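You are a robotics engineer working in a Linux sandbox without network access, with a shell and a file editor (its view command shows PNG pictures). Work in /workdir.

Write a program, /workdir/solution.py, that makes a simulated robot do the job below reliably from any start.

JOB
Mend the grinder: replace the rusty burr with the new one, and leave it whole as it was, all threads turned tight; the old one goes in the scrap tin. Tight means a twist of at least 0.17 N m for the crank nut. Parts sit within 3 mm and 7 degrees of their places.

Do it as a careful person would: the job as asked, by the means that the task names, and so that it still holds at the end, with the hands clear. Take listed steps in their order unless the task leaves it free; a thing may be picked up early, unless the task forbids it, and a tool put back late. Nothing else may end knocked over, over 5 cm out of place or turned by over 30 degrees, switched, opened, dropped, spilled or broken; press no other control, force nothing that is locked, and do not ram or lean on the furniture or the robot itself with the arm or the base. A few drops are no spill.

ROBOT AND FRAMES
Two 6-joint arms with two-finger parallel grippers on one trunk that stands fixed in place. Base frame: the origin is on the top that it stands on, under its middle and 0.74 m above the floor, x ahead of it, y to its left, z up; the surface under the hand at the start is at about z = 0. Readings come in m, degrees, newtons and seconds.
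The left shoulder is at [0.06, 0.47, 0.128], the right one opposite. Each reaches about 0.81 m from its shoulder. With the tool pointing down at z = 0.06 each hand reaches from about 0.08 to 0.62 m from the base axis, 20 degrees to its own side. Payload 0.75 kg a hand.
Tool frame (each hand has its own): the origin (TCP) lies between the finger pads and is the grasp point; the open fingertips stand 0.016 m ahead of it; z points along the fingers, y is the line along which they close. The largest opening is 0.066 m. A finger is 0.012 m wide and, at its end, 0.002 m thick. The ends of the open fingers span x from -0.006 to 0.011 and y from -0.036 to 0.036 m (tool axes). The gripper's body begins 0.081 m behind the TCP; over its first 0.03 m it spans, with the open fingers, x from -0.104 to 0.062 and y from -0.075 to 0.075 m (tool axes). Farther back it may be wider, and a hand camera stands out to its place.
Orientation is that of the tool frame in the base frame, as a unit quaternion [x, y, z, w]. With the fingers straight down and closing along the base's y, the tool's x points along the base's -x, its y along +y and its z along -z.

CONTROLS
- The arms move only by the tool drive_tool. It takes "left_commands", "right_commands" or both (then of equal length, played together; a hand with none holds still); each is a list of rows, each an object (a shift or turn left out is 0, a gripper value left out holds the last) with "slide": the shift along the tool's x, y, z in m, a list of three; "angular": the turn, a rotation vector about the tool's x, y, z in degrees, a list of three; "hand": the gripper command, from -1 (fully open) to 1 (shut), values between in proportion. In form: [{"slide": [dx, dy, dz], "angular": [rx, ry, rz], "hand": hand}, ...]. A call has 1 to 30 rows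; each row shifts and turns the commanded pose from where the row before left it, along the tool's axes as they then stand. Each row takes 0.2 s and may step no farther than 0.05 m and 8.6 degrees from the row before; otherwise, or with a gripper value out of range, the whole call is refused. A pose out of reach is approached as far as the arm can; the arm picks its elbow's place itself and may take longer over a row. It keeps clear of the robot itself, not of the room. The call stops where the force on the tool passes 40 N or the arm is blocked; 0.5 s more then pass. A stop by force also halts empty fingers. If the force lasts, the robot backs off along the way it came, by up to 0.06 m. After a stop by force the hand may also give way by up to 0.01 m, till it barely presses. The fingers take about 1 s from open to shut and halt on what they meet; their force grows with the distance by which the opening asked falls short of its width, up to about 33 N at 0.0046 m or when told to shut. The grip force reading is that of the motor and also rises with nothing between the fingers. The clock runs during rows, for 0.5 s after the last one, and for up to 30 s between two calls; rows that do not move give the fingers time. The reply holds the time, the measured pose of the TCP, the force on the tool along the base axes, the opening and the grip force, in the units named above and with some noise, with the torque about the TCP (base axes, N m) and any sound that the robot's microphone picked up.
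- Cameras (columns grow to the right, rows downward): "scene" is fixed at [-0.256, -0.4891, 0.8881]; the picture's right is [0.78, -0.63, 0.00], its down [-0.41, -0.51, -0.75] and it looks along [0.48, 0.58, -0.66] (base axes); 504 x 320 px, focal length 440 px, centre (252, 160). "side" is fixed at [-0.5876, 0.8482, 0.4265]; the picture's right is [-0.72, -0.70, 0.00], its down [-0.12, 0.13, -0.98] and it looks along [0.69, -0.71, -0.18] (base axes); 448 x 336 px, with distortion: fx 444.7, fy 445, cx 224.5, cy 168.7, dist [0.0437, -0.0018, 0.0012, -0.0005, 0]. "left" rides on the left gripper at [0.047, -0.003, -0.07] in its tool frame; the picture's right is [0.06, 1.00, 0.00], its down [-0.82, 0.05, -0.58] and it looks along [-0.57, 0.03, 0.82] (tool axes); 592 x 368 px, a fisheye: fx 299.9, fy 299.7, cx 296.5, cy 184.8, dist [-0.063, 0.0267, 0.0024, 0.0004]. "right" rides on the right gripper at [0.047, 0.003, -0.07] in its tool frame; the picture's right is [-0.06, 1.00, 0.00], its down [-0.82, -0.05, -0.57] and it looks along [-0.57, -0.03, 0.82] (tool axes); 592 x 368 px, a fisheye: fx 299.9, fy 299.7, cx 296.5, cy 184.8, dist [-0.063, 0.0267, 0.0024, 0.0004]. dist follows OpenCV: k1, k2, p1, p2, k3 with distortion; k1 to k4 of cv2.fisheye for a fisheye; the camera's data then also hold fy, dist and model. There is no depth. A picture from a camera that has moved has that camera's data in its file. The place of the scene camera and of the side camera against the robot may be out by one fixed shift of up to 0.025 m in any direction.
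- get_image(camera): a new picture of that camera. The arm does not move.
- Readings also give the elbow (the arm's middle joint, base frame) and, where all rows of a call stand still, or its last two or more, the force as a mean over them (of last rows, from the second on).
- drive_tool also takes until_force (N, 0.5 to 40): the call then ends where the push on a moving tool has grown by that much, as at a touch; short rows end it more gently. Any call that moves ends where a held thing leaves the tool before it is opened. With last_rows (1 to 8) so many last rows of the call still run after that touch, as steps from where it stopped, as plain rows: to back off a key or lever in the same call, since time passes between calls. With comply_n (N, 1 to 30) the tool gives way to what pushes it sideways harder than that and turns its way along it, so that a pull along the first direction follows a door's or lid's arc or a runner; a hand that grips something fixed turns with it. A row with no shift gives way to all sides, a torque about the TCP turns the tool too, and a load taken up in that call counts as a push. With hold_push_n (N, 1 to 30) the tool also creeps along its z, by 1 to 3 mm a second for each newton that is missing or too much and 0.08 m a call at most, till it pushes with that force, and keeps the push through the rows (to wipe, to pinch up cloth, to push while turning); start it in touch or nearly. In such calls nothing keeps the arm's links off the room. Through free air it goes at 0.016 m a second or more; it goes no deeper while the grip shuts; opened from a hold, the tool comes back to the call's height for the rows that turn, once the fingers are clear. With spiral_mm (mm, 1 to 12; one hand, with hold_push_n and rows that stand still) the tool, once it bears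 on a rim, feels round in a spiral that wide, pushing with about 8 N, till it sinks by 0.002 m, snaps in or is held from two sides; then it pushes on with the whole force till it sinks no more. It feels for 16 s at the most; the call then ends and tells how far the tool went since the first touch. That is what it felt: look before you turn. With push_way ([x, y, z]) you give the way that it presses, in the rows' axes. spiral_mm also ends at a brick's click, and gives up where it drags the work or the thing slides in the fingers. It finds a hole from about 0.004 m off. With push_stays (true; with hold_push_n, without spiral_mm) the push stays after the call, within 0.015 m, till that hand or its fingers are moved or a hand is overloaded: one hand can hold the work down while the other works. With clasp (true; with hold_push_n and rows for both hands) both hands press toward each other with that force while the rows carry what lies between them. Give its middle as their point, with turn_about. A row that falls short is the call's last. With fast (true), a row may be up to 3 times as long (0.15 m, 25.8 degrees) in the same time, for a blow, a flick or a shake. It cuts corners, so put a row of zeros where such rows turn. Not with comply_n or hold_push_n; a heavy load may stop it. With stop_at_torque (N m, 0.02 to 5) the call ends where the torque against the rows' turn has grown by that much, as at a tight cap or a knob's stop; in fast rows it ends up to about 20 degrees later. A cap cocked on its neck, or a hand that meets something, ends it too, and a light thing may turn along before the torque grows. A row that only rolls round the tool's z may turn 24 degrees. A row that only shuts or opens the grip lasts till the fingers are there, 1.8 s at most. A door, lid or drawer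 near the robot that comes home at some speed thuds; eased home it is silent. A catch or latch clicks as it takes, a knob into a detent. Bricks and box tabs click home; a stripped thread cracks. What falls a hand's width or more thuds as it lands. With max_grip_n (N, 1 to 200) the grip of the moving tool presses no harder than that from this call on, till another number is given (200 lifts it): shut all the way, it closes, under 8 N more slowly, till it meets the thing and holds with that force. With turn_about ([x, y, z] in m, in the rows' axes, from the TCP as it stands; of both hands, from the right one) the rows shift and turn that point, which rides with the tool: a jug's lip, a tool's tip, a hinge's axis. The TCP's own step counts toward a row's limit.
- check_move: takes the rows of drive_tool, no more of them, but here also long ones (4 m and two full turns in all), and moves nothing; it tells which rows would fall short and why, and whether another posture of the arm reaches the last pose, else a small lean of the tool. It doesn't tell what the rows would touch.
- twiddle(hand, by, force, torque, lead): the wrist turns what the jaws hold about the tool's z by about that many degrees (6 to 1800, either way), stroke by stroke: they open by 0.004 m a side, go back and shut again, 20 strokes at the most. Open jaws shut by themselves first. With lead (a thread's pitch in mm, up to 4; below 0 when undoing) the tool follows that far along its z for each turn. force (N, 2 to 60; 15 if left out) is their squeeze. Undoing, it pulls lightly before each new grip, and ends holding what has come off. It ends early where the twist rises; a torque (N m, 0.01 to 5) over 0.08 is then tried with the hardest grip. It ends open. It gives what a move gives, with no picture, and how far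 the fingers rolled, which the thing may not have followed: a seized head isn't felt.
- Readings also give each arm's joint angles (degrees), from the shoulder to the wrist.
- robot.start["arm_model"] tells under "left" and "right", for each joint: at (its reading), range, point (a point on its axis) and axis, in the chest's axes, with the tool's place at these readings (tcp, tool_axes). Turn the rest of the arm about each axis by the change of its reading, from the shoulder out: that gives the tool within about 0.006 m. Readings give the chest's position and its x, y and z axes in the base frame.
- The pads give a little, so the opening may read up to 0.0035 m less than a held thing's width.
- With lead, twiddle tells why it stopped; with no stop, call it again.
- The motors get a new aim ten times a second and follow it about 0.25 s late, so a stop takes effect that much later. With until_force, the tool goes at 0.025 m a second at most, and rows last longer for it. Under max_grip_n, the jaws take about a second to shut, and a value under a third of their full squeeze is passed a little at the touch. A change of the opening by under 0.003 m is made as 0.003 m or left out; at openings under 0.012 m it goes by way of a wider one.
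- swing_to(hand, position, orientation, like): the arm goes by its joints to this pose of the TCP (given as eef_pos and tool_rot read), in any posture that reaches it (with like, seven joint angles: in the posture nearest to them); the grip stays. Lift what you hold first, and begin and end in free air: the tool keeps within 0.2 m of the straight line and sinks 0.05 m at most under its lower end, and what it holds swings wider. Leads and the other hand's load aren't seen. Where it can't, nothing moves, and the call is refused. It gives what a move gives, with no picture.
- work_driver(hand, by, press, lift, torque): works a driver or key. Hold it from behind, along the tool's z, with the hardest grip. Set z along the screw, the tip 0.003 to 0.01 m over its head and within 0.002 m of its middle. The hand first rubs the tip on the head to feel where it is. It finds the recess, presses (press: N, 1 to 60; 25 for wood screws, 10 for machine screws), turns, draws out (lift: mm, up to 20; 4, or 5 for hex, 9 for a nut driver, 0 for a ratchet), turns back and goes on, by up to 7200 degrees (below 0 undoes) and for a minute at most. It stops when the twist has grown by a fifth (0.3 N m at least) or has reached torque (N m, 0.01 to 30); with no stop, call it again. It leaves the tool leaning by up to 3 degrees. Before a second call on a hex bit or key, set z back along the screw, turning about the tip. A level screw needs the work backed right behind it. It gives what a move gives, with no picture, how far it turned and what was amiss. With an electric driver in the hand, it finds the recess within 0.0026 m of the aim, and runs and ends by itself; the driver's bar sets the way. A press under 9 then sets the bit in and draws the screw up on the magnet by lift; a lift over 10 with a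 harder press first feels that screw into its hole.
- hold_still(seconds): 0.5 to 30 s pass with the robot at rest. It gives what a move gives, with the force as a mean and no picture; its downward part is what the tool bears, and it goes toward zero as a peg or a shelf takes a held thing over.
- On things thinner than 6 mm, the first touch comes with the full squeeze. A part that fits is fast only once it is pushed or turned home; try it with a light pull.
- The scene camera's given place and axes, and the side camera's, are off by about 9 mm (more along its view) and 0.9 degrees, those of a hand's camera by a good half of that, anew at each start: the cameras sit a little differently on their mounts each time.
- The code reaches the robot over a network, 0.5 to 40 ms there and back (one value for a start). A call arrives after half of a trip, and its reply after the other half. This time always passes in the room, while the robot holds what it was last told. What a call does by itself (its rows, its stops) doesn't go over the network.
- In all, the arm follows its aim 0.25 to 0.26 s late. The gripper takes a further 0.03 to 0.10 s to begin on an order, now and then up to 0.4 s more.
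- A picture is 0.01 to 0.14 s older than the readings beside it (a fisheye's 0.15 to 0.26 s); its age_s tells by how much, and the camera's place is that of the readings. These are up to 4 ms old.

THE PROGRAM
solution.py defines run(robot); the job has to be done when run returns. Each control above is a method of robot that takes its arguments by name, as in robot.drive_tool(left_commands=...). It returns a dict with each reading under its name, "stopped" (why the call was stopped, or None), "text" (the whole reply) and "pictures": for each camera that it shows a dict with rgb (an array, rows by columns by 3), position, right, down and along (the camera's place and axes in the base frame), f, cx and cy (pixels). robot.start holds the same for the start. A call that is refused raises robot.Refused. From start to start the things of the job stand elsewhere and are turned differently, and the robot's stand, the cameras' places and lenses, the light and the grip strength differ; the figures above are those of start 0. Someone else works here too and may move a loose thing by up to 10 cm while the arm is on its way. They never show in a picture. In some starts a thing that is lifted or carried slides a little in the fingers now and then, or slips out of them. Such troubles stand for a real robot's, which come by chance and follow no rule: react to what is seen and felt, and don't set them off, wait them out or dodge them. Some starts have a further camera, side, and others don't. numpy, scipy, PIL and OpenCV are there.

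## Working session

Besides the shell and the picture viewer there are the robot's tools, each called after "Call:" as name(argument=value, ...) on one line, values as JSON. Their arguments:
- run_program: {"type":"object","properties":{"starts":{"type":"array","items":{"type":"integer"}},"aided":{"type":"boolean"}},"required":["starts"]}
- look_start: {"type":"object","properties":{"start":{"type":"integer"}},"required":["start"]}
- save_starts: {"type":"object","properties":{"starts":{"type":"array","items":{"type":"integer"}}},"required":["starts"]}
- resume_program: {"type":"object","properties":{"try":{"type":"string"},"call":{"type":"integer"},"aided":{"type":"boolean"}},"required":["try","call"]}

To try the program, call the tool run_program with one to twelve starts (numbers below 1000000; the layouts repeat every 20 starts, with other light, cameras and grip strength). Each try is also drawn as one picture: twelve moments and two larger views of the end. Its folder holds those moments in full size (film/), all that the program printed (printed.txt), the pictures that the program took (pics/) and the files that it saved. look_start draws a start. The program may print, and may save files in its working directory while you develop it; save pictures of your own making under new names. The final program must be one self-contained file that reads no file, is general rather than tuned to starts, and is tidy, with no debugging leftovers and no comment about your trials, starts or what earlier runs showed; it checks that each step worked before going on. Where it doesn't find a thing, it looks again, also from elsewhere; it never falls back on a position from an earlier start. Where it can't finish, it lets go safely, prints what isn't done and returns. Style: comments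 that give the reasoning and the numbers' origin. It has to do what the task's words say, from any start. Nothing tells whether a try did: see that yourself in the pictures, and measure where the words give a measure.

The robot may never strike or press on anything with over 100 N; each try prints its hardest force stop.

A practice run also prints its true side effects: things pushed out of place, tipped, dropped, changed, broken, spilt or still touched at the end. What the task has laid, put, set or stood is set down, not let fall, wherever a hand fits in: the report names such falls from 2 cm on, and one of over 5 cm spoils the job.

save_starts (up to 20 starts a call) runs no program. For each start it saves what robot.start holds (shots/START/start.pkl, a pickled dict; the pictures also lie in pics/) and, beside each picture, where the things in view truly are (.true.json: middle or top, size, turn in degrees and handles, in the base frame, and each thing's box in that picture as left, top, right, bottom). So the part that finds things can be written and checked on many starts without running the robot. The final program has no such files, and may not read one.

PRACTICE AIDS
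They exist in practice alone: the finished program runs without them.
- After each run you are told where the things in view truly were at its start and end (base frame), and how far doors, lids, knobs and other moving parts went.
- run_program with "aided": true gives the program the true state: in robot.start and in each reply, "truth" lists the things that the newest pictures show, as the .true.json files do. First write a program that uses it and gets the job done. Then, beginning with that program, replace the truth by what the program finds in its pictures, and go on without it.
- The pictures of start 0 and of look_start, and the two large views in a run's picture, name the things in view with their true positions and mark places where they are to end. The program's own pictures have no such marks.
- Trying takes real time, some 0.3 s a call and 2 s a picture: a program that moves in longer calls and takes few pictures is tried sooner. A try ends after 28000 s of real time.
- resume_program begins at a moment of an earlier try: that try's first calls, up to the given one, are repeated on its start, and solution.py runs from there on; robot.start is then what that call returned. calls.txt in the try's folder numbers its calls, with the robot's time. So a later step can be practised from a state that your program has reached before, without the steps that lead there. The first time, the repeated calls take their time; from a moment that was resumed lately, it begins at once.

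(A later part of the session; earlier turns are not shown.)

View /workdir/v/all_scene0.png

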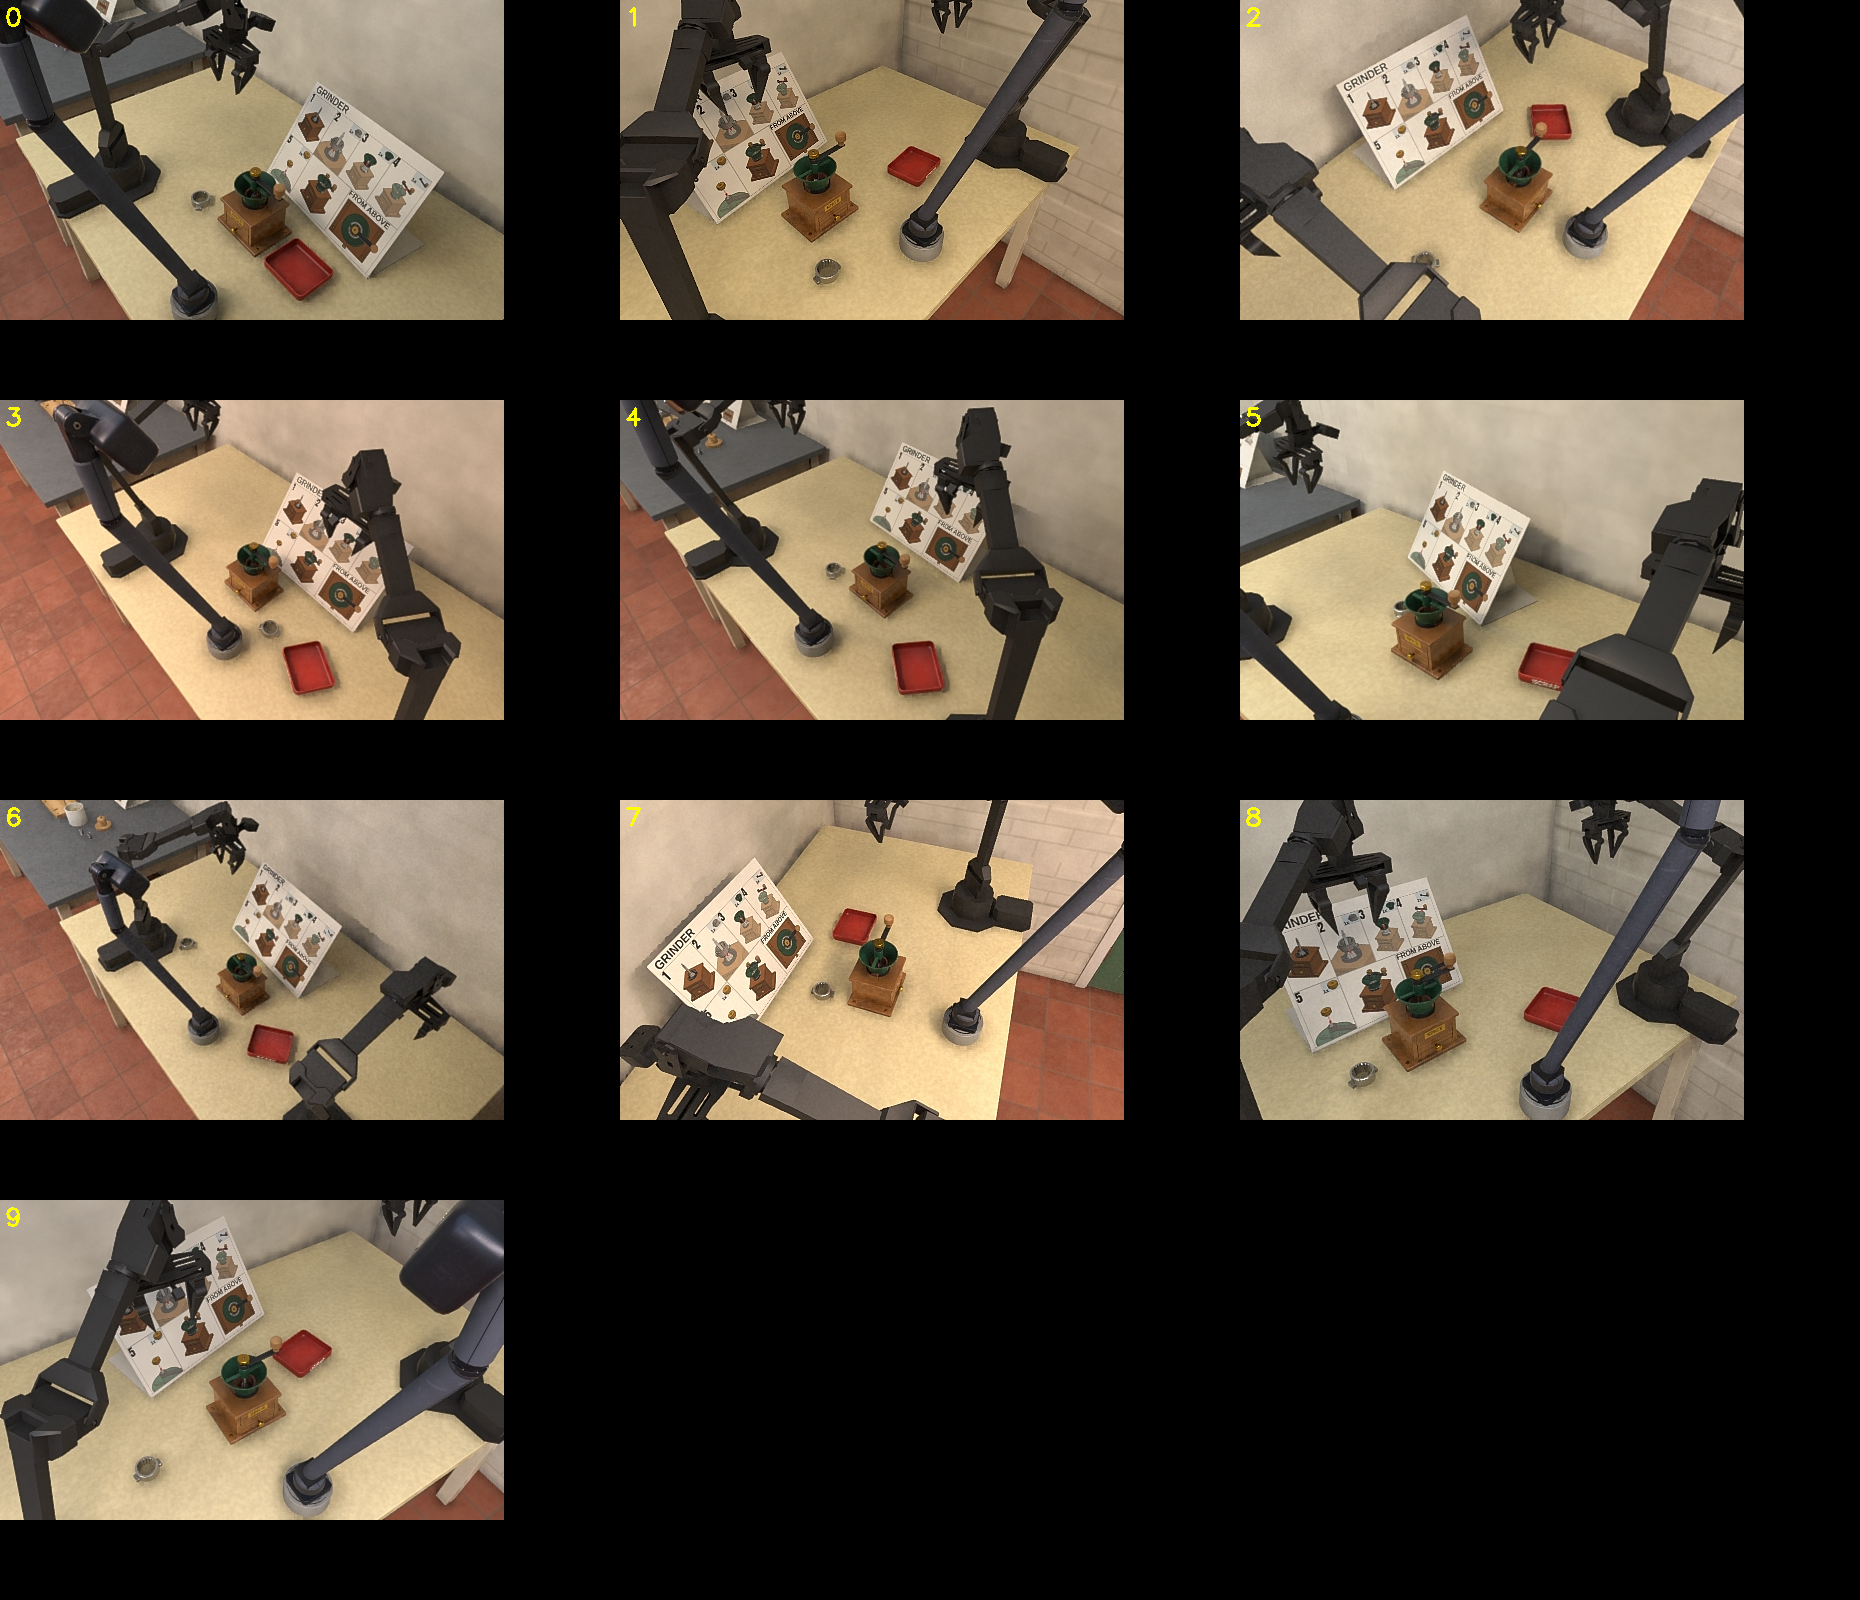

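View /workdir/v/all_scene1.png

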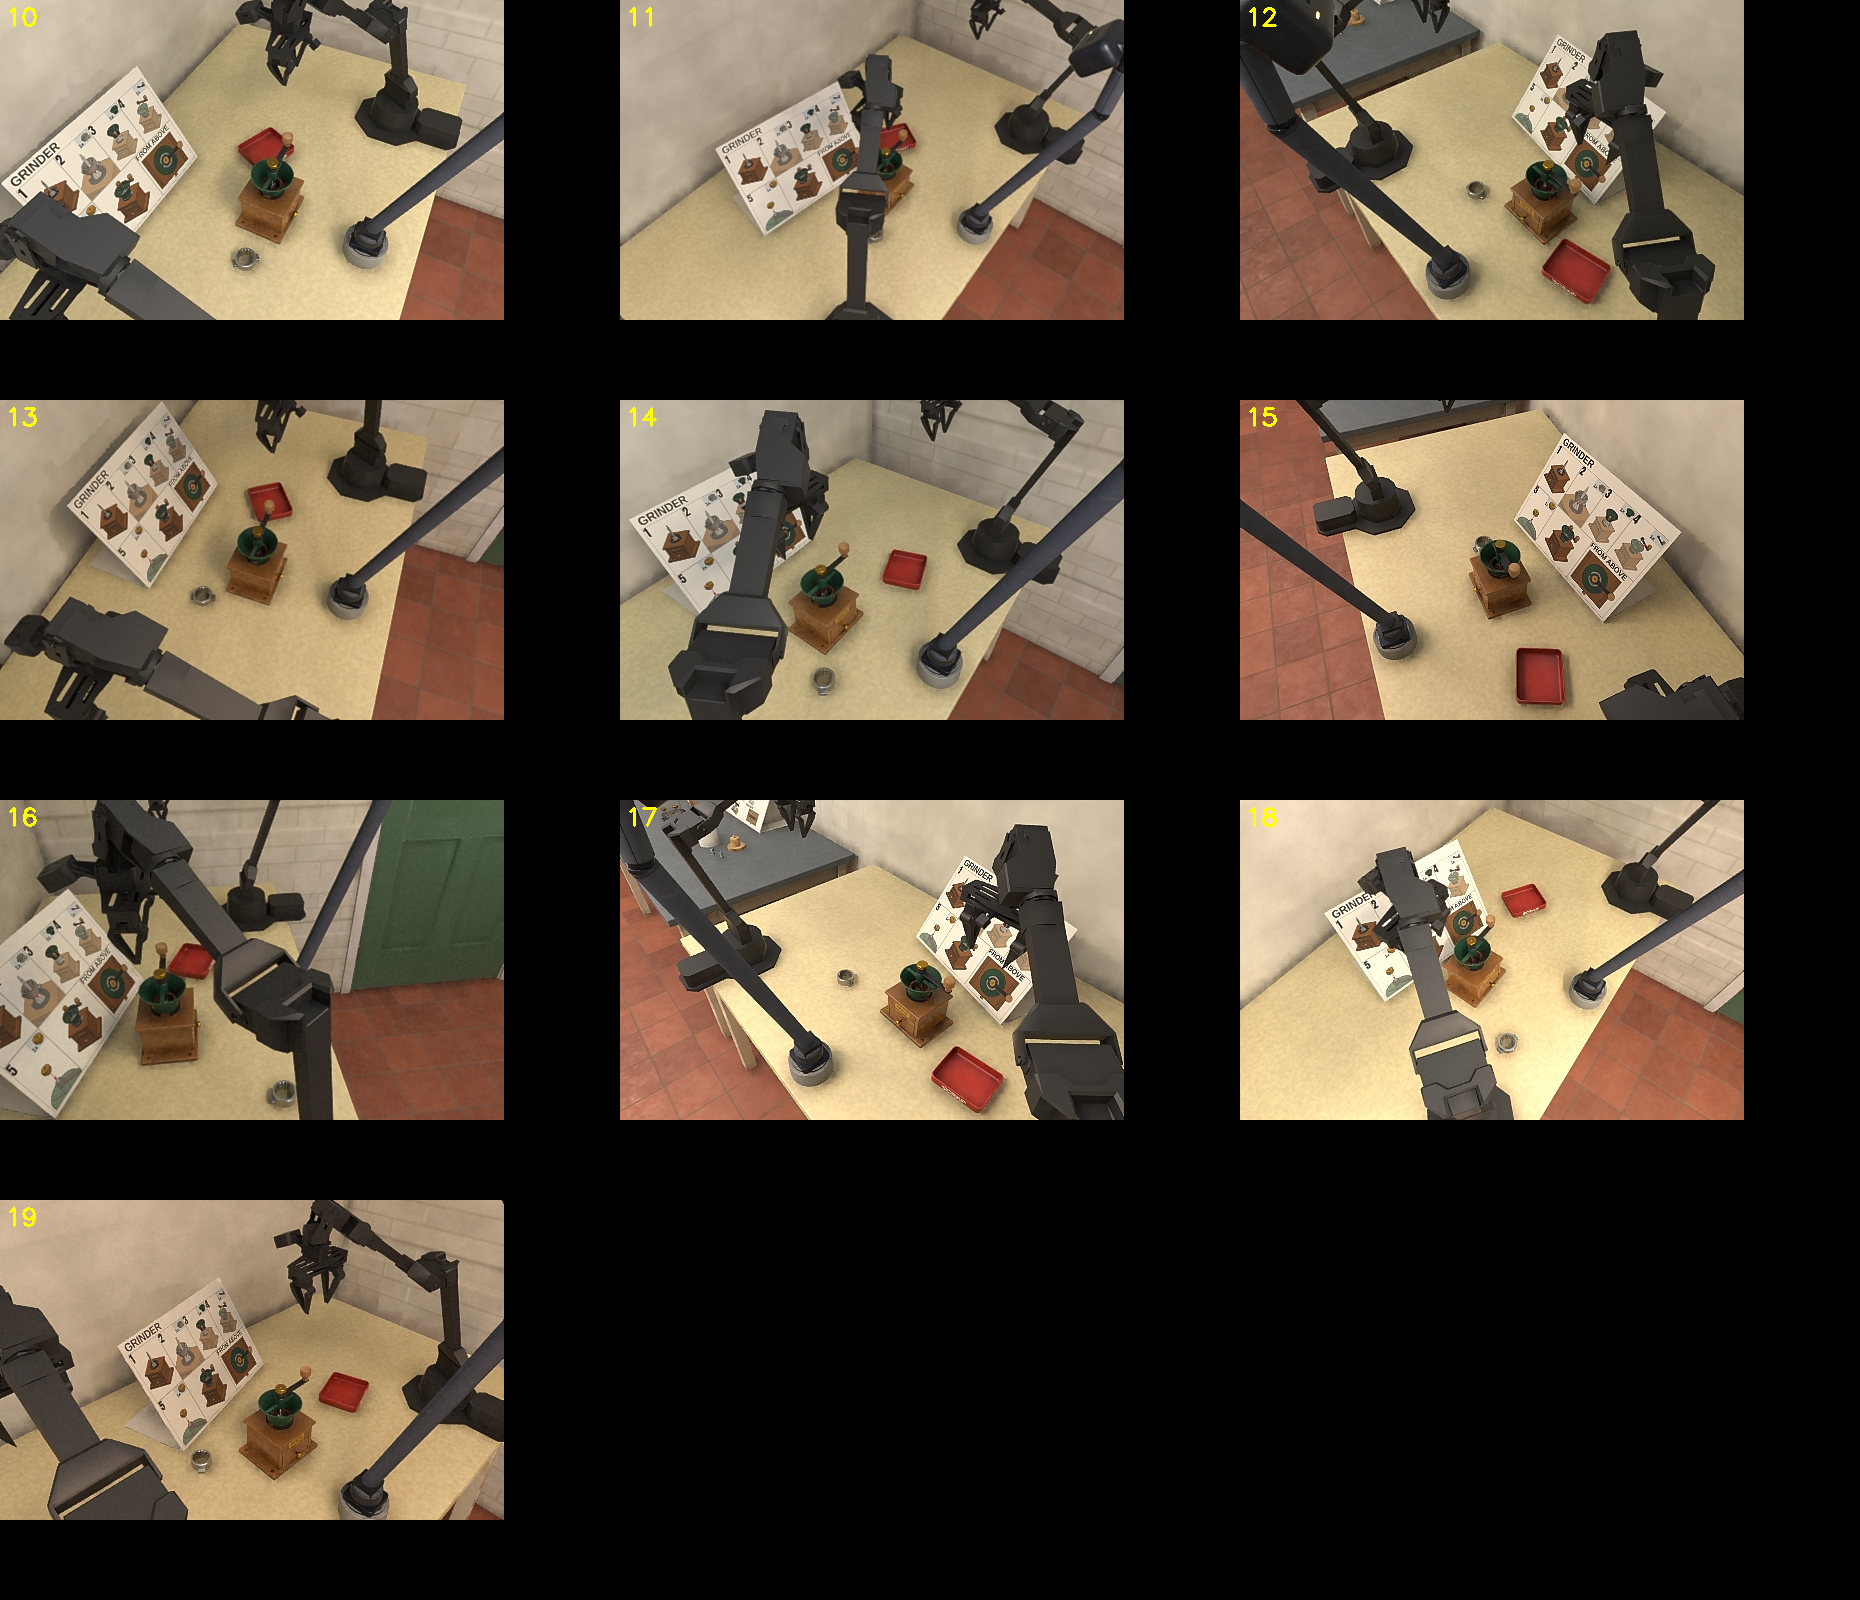

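```bash
cd /workdir; python3 - <<'E'
import pickle, numpy as np, cv2
ims=[]
for s,c in [(8,'left'),(9,'left'),(10,'right'),(11,'left'),(13,'right'),(4,'right')]:
    d=pickle.load(open(f'shots/{s}/start.pkl','rb'))
    im=d['pictures'][c]['rgb'][::-1,::-1,::-1].copy()
    ims.append(cv2.resize(im,None,fx=1.5,fy=1.5,interpolation=cv2.INTER_CUBIC))
cv2.imwrite('v/a.png',np.vstack([np.hstack(ims[i*2:i*2+2]) for i in range(3)]))
E
```

```text
(no output)
```

View /workdir/v/a.png

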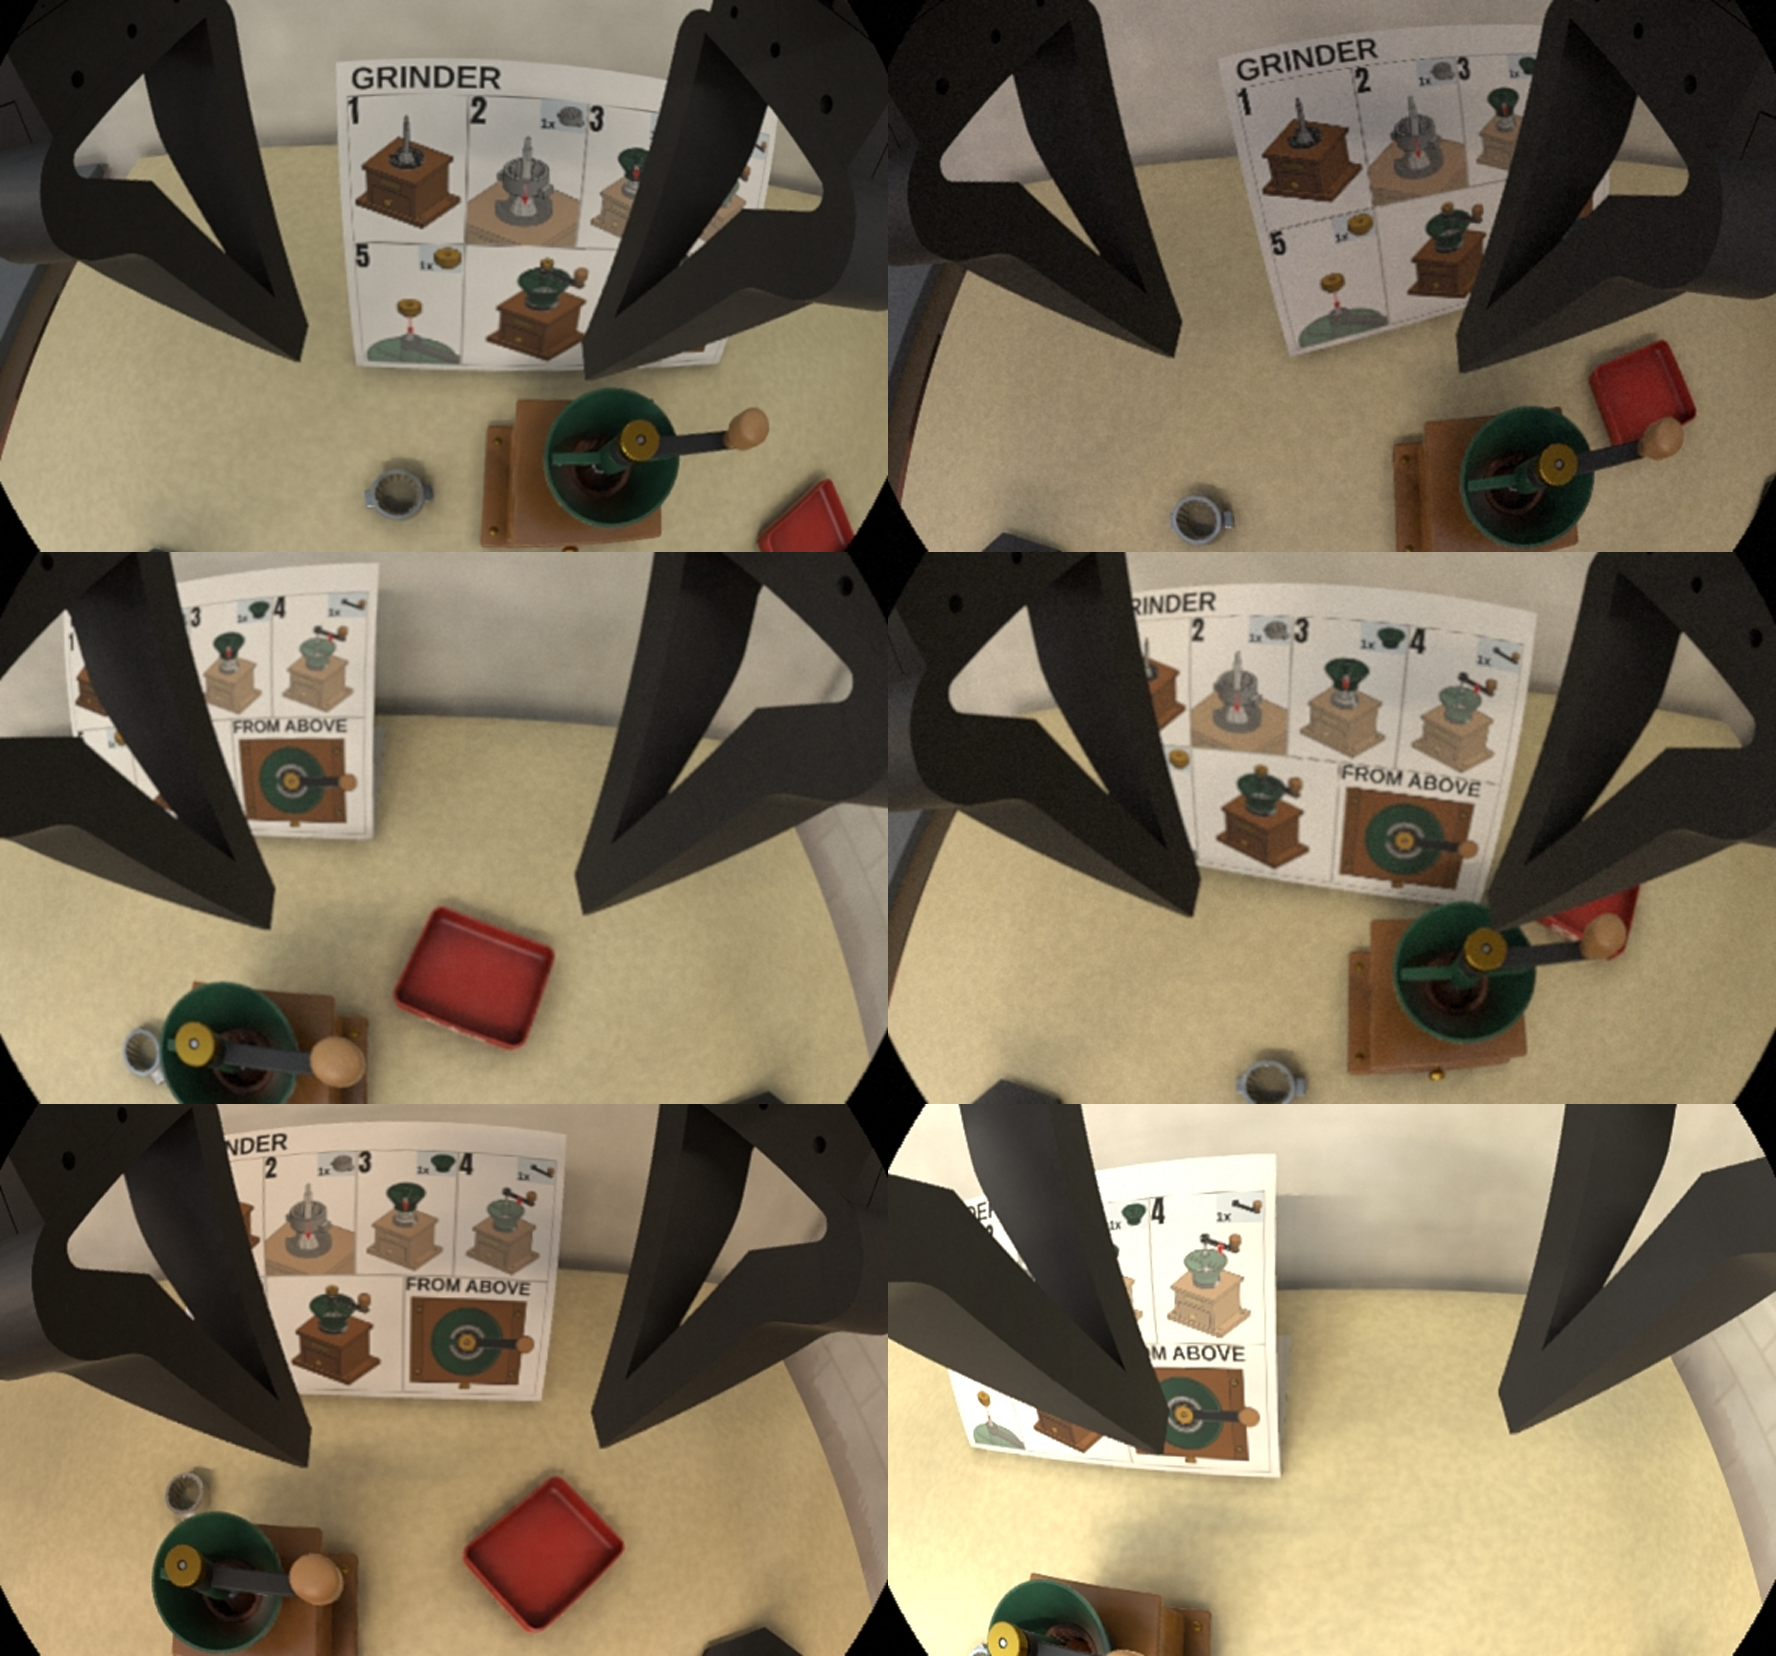

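```bash
cd /workdir; cat > solution.py <<'E'
import numpy as np, time, os, pickle
from scipy.spatial.transform import Rotation as Rot
DOWN=np.array([[-1.,0,0],[0,1,0],[0,0,-1]])
def Rz(d): return Rot.from_euler('z',d,degrees=True).as_matrix()
def Ry(d): return Rot.from_euler('y',d,degrees=True).as_matrix()
def run(robot):
    print(os.getcwd(), os.listdir('.'), os.path.exists('/workdir/shots'))
    print([k for k in robot.start], [a for a in dir(robot) if not a.startswith('_')])
    print(robot.start.get('truth'))
    st={'r':robot.start}
    def pose(h):
        r=st['r']; return np.array(r[h+'_eef_pos']),Rot.from_quat(r[h+'_tool_rot']).as_matrix()
    def go(h,p,R,hand=None):
        p0,R0=pose(h); p=np.array(p)
        rv=Rot.from_matrix(R0.T@R).as_rotvec(degrees=True)
        n=int(max(1,np.ceil(np.linalg.norm(p-p0)/0.02),np.ceil(np.linalg.norm(rv)/6)))
        rows=[];Rc=R0
        for i in range(n):
            row={'slide':list(Rc.T@(p-p0)/n),'angular':list(rv/n)}
            if hand is not None: row['hand']=hand
            rows.append(row); Rc=Rc@Rot.from_rotvec(rv/n,degrees=True).as_matrix()
        t=time.time()
        st['r']=r=robot.drive_tool(**{h+'_commands':rows})
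        p1,R1=pose(h)
        print('go',p,'err mm',np.round((p1-p)*1000,1),'deg',np.round(Rot.from_matrix(R1@R.T).as_rotvec(degrees=True),2),r['stopped'],r['t'],list(r['pictures']),r[h+'_wrist_force'],round(time.time()-t,2))
        return r
    def still(h):
        p0,R0=pose(h)
        st['r']=r=robot.drive_tool(**{h+'_commands':[{}]*2})
        p1,R1=pose(h)
        print('still',np.round((p1-p0)*1000,1),r[h+'_wrist_force'])
    def pic(c):
        t=time.time(); r=robot.get_image(camera=c); print('pic',c,[k for k in r],round(time.time()-t,2)); return r
    r=go('left',[0.25,0.23,0.33],DOWN); print(r['text']); print(r.keys())
    still('left');still('left');still('left')
    r=pic('left'); print(r['text']); print(r.get('truth'))
    go('left',[0.25,0.1,0.30],DOWN); pic('left')
    go('left',[0.245,0.1,0.25],DOWN); pic('left')
    go('left',[0.245,0.1,0.23],DOWN); pic('left')
    go('left',[0.30,0.1,0.25],DOWN); pic('left')
    go('left',[0.30,0.1,0.30],DOWN)
    go('left',[0.36,0.11,0.27],Ry(-20)@DOWN); pic('left')
    go('left',[0.36,0.0,0.27],Ry(-20)@DOWN); pic('left')
    go('left',[0.36,-0.08,0.27],Ry(-20)@DOWN); pic('left')
    go('left',[0.25,0.25,0.30],DOWN)
    go('left',[0.245,0.22,0.19],Rz(-90)@Ry(-35)@DOWN); pic('left')
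    go('left',[0.245,0.20,0.13],Rz(-90)@Ry(-45)@DOWN); pic('left')
    go('left',[0.2,0.257,0.2],DOWN)
    go('left',[0.2,0.257,0.07],DOWN); pic('left')
    go('left',[0.23,0.257,0.07],DOWN); pic('left')
    go('left',[0.16,0.257,0.05],DOWN); pic('left')
    for d in [1,1,1,1,-1,-1,-1,-1,3,3,-3,-3]:
        p0,R0=pose('left')
        st['r']=r=robot.drive_tool(left_commands=[{'slide':[d*0.001,0,0]}])
        p1,R1=pose('left'); print(d,np.round(R0.T@(p1-p0)*1000,2),r['left_wrist_force'])
E
```

```text
(no output)
```

Call:
run_program(starts=[0], aided=true)

```text
start 0: the program ran to its end; ended at 39 s after 44 calls; force stops 0; side effects: none; picture: runs/002_start0/film.png
truly, at the start (base frame, m): new burr middle [0.186, 0.257, 0.011], turned 46.0 degrees; grinder hopper middle [0.245, 0.1, 0.138], turned -90.0 degrees; grinder crank middle [0.245, 0.058, 0.189], turned -90.0 degrees; crank nut middle [0.245, 0.1, 0.188], turned -90.0 degrees; rusty burr middle [0.245, 0.1, 0.108], turned -90.0 degrees; scrap tin top [0.239, -0.068, 0.004], turned 89.0 degrees; grinder drawer middle [0.227, 0.1, 0.028], slid to 0.0 (shut 0.0, open 0.065); leaflet middle [0.469, 0.013, 0.133], turned -97.0 degrees
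truly, at the end (base frame, m): new burr middle [0.128, 0.193, 0.011], turned 47.0 degrees; grinder hopper middle [0.245, 0.1, 0.138], turned -90.0 degrees; grinder crank middle [0.245, 0.058, 0.189], turned -90.0 degrees; crank nut middle [0.245, 0.1, 0.188], turned -90.0 degrees; rusty burr middle [0.245, 0.1, 0.108], turned -90.0 degrees; scrap tin top [0.239, -0.068, 0.004], turned 89.0 degrees; grinder drawer middle [0.227, 0.1, 0.028], slid to 0.0 (shut 0.0, open 0.065); scrap tin middle [0.239, -0.068, 0.013], turned 89.0 degrees; leaflet middle [0.469, 0.013, 0.133], turned -97.0 degrees
truly, parts that move: grinder drawer slides from 0 (shut) to 65 (open) mm: 0 at the start, 0 to 0 on the way, 0 at the end
3
pic left ['stopped', 'text', 'taken', 'truth', 'pictures'] 0.67
go [0.245 0.1   0.23 ] err mm [-0.5  0.2  0. ] deg [ 0.11 -0.11  0.11] None 7.5 [] [3.6, -8.5, 3.7] 0.35
pic left ['stopped', 'text', 'taken', 'truth', 'pictures'] 0.63
go [0.3  0.1  0.25] err mm [-4.4  3.5  3.8] deg [-0.46 -0.23 -0.11] None 8.7 [] [-5.6, 7.2, -4.5] 0.49
pic left ['stopped', 'text', 'taken', 'truth', 'pictures'] 0.61
go [0.3 0.1 0.3] err mm [-1.  -1.4 -0.2] deg [-0.46  0.   -0.11] None 9.9 [] [-6.3, 8.8, -6.0] 0.49
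go [0.36 0.11 0.27] err mm [ 0.8 -3.1 -5.4] deg [ 0.7   1.   -0.69] None 11.2 [] [5.8, -10.1, 4.1] 0.56
pic left ['stopped', 'text', 'taken', 'truth', 'pictures'] 0.74
go [0.36 0.   0.27] err mm [ 4.2 22.1  3.6] deg [-0.14 -0.51  0.79] None 13.1 [] [-1.8, 3.5, -0.2] 0.8
pic left ['stopped', 'text', 'taken', 'truth', 'pictures'] 0.71
go [ 0.36 -0.08  0.27] err mm [  4.2 102.1   3.9] deg [-0.14 -0.51  0.79] None 13.9 [] [-0.5, 2.8, 1.4] 0.34
pic left ['stopped', 'text', 'taken', 'truth', 'pictures'] 0.61
go [0.25 0.25 0.3 ] err mm [-0.2 -4.1 -1. ] deg [-0.69 -0.46  0.  ] None 17.1 [] [2.9, -5.2, 4.4] 1.34
go [0.245 0.22  0.19 ] err mm [-3.5  2.9  4.1] deg [-0.08 -0.1  -0.31] None 20.8 [] [-0.1, -0.3, 3.3] 1.73
pic left ['stopped', 'text', 'taken', 'truth', 'pictures'] 0.67
go [0.245 0.2   0.13 ] err mm [ 0.5 -0.9  0.6] deg [ 0.1  -0.01 -0.44] None 22.1 [] [0.1, -1.1, 3.2] 0.58
pic left ['stopped', 'text', 'taken', 'truth', 'pictures'] 0.7
go [0.2   0.257 0.2  ] err mm [-1.   4.2 -6.7] deg [ 0.11  0.11 -0.23] None 26.1 [] [-2.6, 4.0, -3.3] 1.65
go [0.2   0.257 0.07 ] err mm [ 2.7 -4.5  7.5] deg [-0.57 -0.34  0.8 ] None 28.0 [] [2.1, -0.7, 2.7] 0.9
pic left ['stopped', 'text', 'taken', 'truth', 'pictures'] 0.72
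go [0.23  0.257 0.07 ] err mm [-6.   3.4 -6.1] deg [ 0.69  0.46 -0.23] None 29.0 [] [-3.9, 4.3, -0.6] 0.64
pic left ['stopped', 'text', 'taken', 'truth', 'pictures'] 0.61
go [0.16  0.257 0.05 ] err mm [ 6.8 -3.4  1.1] deg [0.11 0.11 0.11] None 30.3 [] [3.6, -5.0, -1.2] 0.6
pic left ['stopped', 'text', 'taken', 'truth', 'pictures'] 0.67
1 [ 1.2 -0.1 -0.1] [3.4, -3.4, -1.0]
1 [1.6 0.1 1. ] [3.6, -5.2, -1.3]
1 [ 0.1 -0.1 -0.3] [3.0, -4.4, -1.4]
1 [1.3 0.8 0.1] [3.3, -4.2, -1.0]
-1 [-0.   0.1  0.1] [2.9, -3.6, -2.3]
-1 [0.2 0.4 0. ] [1.2, -2.7, -3.1]
-1 [0. 0. 0.] [0.8, -2.2, -2.1]
-1 [-0.3  0.4  0. ] [0.0, -1.2, -2.9]
3 [0. 0. 0.] [2.5, -1.7, -2.4]
3 [ 1.81 -1.29 -0.5 ] [4.2, -3.7, -1.7]
-3 [0.1 0.  0. ] [0.6, -4.4, -1.0]
-3 [-2.41  1.49  0.1 ] [-1.4, -0.3, -2.3]
```

```bash
cd /workdir; ls runs/002_start0 runs/002_start0/pics | head -80; head -c 6000 runs/002_start0/printed.txt; head -20 runs/002_start0/calls.txt
```

```text
runs/002_start0:
calls.txt
film
film.png
pics
printed.txt
solution.py

runs/002_start0/pics:
000_left.json
000_left.png
000_right.json
000_right.png
000_scene.json
000_scene.png
000_side.json
000_side.png
005_left.json
005_left.png
008_left.json
008_left.png
010_left.json
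010_left.png
012_left.json
012_left.png
014_left.json
014_left.png
018_left.json
018_left.png
020_left.json
020_left.png
022_left.json
022_left.png
026_left.json
026_left.png
029_left.json
029_left.png
033_left.json
033_left.png
035_left.json
035_left.png
037_left.json
037_left.png
/workdir/runs/002_start0 ['.link', 'solution.py', 'printed.txt', 'pics'] True
['stopped', 'text', 't', 'left_eef_pos', 'left_tool_rot', 'left_wrist_force', 'left_ft_torque', 'left_gripper_width', 'left_gripper_force', 'left_joint angles', 'left_elbow', 'right_eef_pos', 'right_tool_rot', 'right_wrist_force', 'right_ft_torque', 'right_gripper_width', 'right_gripper_force', 'right_joint angles', 'right_elbow', 'chest position', 'chest axes', 'truth', 'pictures', 'arm_model'] ['Refused', 'start']
[{'name': 'new burr', 'centre': [0.186, 0.257, 0.011], 'size': [0.064, 0.05, 0.022], 'yaw': 46.0, 'tilt': 0, 'foot_top_z': [0.0, 0.022]}, {'name': 'grinder hopper', 'centre': [0.245, 0.1, 0.138], 'size': [0.101, 0.101, 0.062], 'yaw': -90.0, 'tilt': 0, 'foot_top_z': [0.107, 0.169]}, {'name': 'grinder crank', 'centre': [0.245, 0.058, 0.189], 'size': [0.106, 0.026, 0.04], 'yaw': -90.0, 'tilt': 0, 'foot_top_z': [0.169, 0.209]}, {'name': 'crank nut', 'centre': [0.245, 0.1, 0.188], 'size': [0.025, 0.025, 0.014], 'yaw': -90.0, 'tilt': 0, 'foot_top_z': [0.181, 0.195]}, {'name': 'rusty burr', 'centre': [0.245, 0.1, 0.108], 'size': [0.064, 0.05, 0.022], 'yaw': -90.0, 'tilt': 0, 'foot_top_z': [0.097, 0.119]}, {'name': 'scrap tin', 'top': [0.239, -0.068, 0.004], 'size': [0.124, 0.104], 'yaw': 89.0}, {'name': 'grinder drawer', 'centre': [0.227, 0.1, 0.028], 'handles': [[0.178, 0.1, 0.034]], 'moves': 'slides', 'axis': [-1.0, 0.0, 0.0], 'now': 0.0, 'shut_open': [0.0, 0.065]}, {'name': 'leaflet', 'centre': [0.469, 0.013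, 0.133], 'size': [0.42, 0.193, 0.265], 'yaw': -97.0, 'tilt': 0, 'foot_top_z': [0.0, 0.265]}]
go [0.25 0.23 0.33] err mm [ 2.8 -1.3 -0.6] deg [0.46 0.46 0.11] None 0.9 [] [4.5, -5.5, 5.0] 0.46
t: 0.9
left_eef_pos: [0.2528, 0.2287, 0.3294]
left_tool_rot: [-0.001, 1.0, 0.004, -0.004]
left_wrist_force: [4.5, -5.5, 5.0]
left_ft_torque: [0.11, 0.0, -0.09]
left_gripper_width: 0.0661
left_gripper_force: 0.0
left_joint angles: [51.3, -6.3, 0.0, 77.5, 0.1, 109.3, 51.4]
left_elbow: [0.077, 0.4491, 0.433]
right_eef_pos: [0.3001, -0.4697, 0.324]
right_tool_rot: [-0.003, 1.0, -0.001, -0.01]
right_wrist_force: [-1.5, 0.3, -1.3]
right_ft_torque: [-0.01, -0.09, 0.03]
right_gripper_width: 0.0661
right_gripper_force: 0.0
right_joint angles: [0.1, -19.0, 0.0, 91.0, -0.1, 109.1, -0.3]
right_elbow: [0.0191, -0.47, 0.4311]
left joints allow a turn about the tool's z of: [220.0, -120.0]
chest position: [0.0, 0.0001, 0.128]
chest axes: [[1.0, 0.0, 0.0], [0.0, 1.0, 0.0], [0.0, 0.0, 1.0]]
dict_keys(['stopped', 'text', 't', 'left_eef_pos', 'left_tool_rot', 'left_wrist_force', 'left_ft_torque', 'left_gripper_width', 'left_gripper_force', 'left_joint angles', 'left_elbow', 'right_eef_pos', 'right_tool_rot', 'right_wrist_force', 'right_ft_torque', 'right_gripper_width', 'right_gripper_force', 'right_joint angles', 'right_elbow', "left joints allow a turn about the tool's z of", 'chest position', 'chest axes', 'truth', 'pictures'])
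still [-0.8 -0.1 -1.1] [5.5, -4.4, 5.7]
still [-0.1  0.   0. ] [4.7, -4.6, 4.0]
still [-0.1  0.  -0.1] [3.7, -4.9, 4.7]
pic left ['stopped', 'text', 'taken', 'truth', 'pictures'] 0.9
taken
[{'name': 'new burr', 'centre': [0.186, 0.257, 0.011], 'size': [0.064, 0.05, 0.022], 'yaw': 46.0, 'tilt': 0, 'foot_top_z': [0.0, 0.022]}, {'name': 'grinder hopper', 'centre': [0.245, 0.1, 0.138], 'size': [0.101, 0.101, 0.062], 'yaw': -90.0, 'tilt': 0, 'foot_top_z': [0.107, 0.169]}, {'name': 'grinder crank', 'centre': [0.245, 0.058, 0.189], 'size': [0.106, 0.026, 0.04], 'yaw': -90.0, 'tilt': 0, 'foot_top_z': [0.169, 0.209]}, {'name': 'crank nut', 'centre': [0.245, 0.1, 0.188], 'size': [0.025, 0.025, 0.014], 'yaw': -90.0, 'tilt': 0, 'foot_top_z': [0.181, 0.195]}, {'name': 'rusty burr', 'centre': [0.245, 0.1, 0.108], 'size': [0.064, 0.05, 0.022], 'yaw': -90.0, 'tilt': 0, 'foot_top_z': [0.097, 0.119]}, {'name': 'scrap tin', 'top': [0.239, -0.068, 0.004], 'size': [0.124, 0.104], 'yaw': 89.0}, {'name': 'grinder drawer', 'centre': [0.227, 0.1, 0.028], 'handles': [[0.178, 0.1, 0.034]], 'moves': 'slides', 'axis': [-1.0, 0.0, 0.0], 'now': 0.0, 'shut_open': [0.0, 0.065]}, {'name': 'leaflet', 'centre': [0.469, 0.013, 0.133], 'size': [0.42, 0.193, 0.265], 'yaw': -97.0, 'tilt': 0, 'foot_top_z': [0.0, 0.265]}, {'name': 'scrap tin', 'centre': [0.239, -0.068, 0.013], 'size': [0.13, 0.11, 0.025], 'yaw': 89.0, 'tilt': 0, 'foot_top_z': [0.0, 0.025]}]
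go [0.25 0.1  0.3 ] err mm [-0.7  2.9  1.9] deg [-0.11 -0.23  0.  ] None 5.7 [] [-3.7, 8.7, -5.7] 0.86
pic left ['stopped', 'text', 'taken', 'truth', 'pictures'] 0.77
go [0.245 0.1   0.25 ] err mm [ 2.4 -4.8 -3.6] deg [0.46 0.11 0.11] None 6.8 [] [5.8, -9.2, 3.5] 0.53
pic left ['stopped', 'text', 'taken', 'truth', 'pictures'] 0.67
go [0.245 0.1   0.23 ] err mm [-0.5  0.2  0. ] deg [ 0.11 -0.11  0.11] None 7.5 [] [3.6, -8.5, 3.7] 0.35
pic left ['stopped', 'text', 'taken', 'truth', 'pictures'] 0.63
go [0.3  0.1  0.25] err mm [-4.4  3.5  3.8] deg [-0.46 -0.23 -0.11] None 8.7 [] [-5.6, 7.2, -4.5] 0.49
pic left ['stopped', 'text', 'taken', 'truth', 'pictures'] 0.61
go [0.3 0.1 0.3] err mm [-1.  -1.4 -0.2] deg [-0.46  0.   -0.11] None 9.9 [] [-6.3, 8.8, -6.0] 0.49
go [0.36 0.11 0.27] err mm [ 0.8 -3.1 -5.4] deg [ 0.7   1.   -0.69] None 11.2 [] [5.8, -10.1, 4.1] 0.56
pic left ['stopped', 'text', 'taken', 'truth', 'pictures'] 0.74
go [0.36 0.   0.27] err mm [ 4.2 22.1  3.6] deg [-0.14 -0.51  0.79] None 13.1 [] [-1.8, 3.5, -0.2] 0.8
pic left ['stopped', 'text', 'taken', 'truth', 'pictures'] 0.71
go [ 0.36 -0.08  0.27] err mm [  4.2 102.1   3.9] deg [-0.14 -0.51  0.79] None 13.9 [] [-0.5, 2.8, 1.4] 0.34
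pic left ['stopped', 'text', 'taken', 'truth', 'pictures'] 0.61
go [0.25 0.25 0.3 ] err mm [-0.2 -4.1 -1. ] deg [-0.69 -0.46  0.  ] None 17.1 [] [2.9, -5.2, 4.4] 1.34
go [0.245 0.22  0.19 ] err mm [-3.5  2.9  4.1] deg [-0.08 -0.1  -0.31] None 20.8 [] [-0.1, -0.3, 3.3] 1.73
pic left ['stopped', 'text', 'taken', 'truth', 'pictures'] 0.67
go [0.245 0.2   0.13 ] err mm [ 0.5 -0.9  0.6] deg [ 0.1  -0.01 -0.1 0.9 s drive_tool
2 1.9 s drive_tool
3 2.8 s drive_tool
4 3.7 s drive_tool
5 3.7 s get_image
6 5.7 s drive_tool
7 5.7 s get_image
8 6.8 s drive_tool
9 6.8 s get_image
10 7.5 s drive_tool
11 7.6 s get_image
12 8.7 s drive_tool
13 8.7 s get_image
14 9.9 s drive_tool
15 11.2 s drive_tool
16 11.2 s get_image
17 13.1 s drive_tool
18 13.2 s get_image
19 13.9 s drive_tool
20 13.9 s get_image
```

```bash
cd /workdir; cat > mont.py <<'E'
import sys,cv2,numpy as np,os
# usage: mont.py out scale cols [crop=x0,y0,x1,y1] files...   (hand pictures are turned by 180 degrees)
out,sc,cols=sys.argv[1],float(sys.argv[2]),int(sys.argv[3]); fs=sys.argv[4:]
crop=None
if fs[0].startswith('crop='): crop=[int(a) for a in fs[0][5:].split(',')]; fs=fs[1:]
ims=[]
for f in fs:
    im=cv2.imread(f)
    if f.endswith('left.png') or f.endswith('right.png'): im=im[::-1,::-1]
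    if crop: im=im[crop[1]:crop[3],crop[0]:crop[2]]
    im=cv2.resize(im,None,fx=sc,fy=sc,interpolation=cv2.INTER_CUBIC)
    cv2.putText(im,os.path.basename(f)[:-4],(5,18),0,0.55,(0,255,255),1); ims.append(im)
H=max(i.shape[0] for i in ims);W=max(i.shape[1] for i in ims)
rows=-(-len(ims)//cols); M=np.zeros((rows*H,cols*W,3),np.uint8)
for k,i in enumerate(ims): M[k//cols*H:k//cols*H+i.shape[0],k%cols*W:k%cols*W+i.shape[1]]=i
cv2.imwrite(out,M)
E
P=runs/002_start0/pics; python3 mont.py v/a.png 1.6 2 $P/{012,014,018,020,026,029}_left.png
```

```text
(no output)
```

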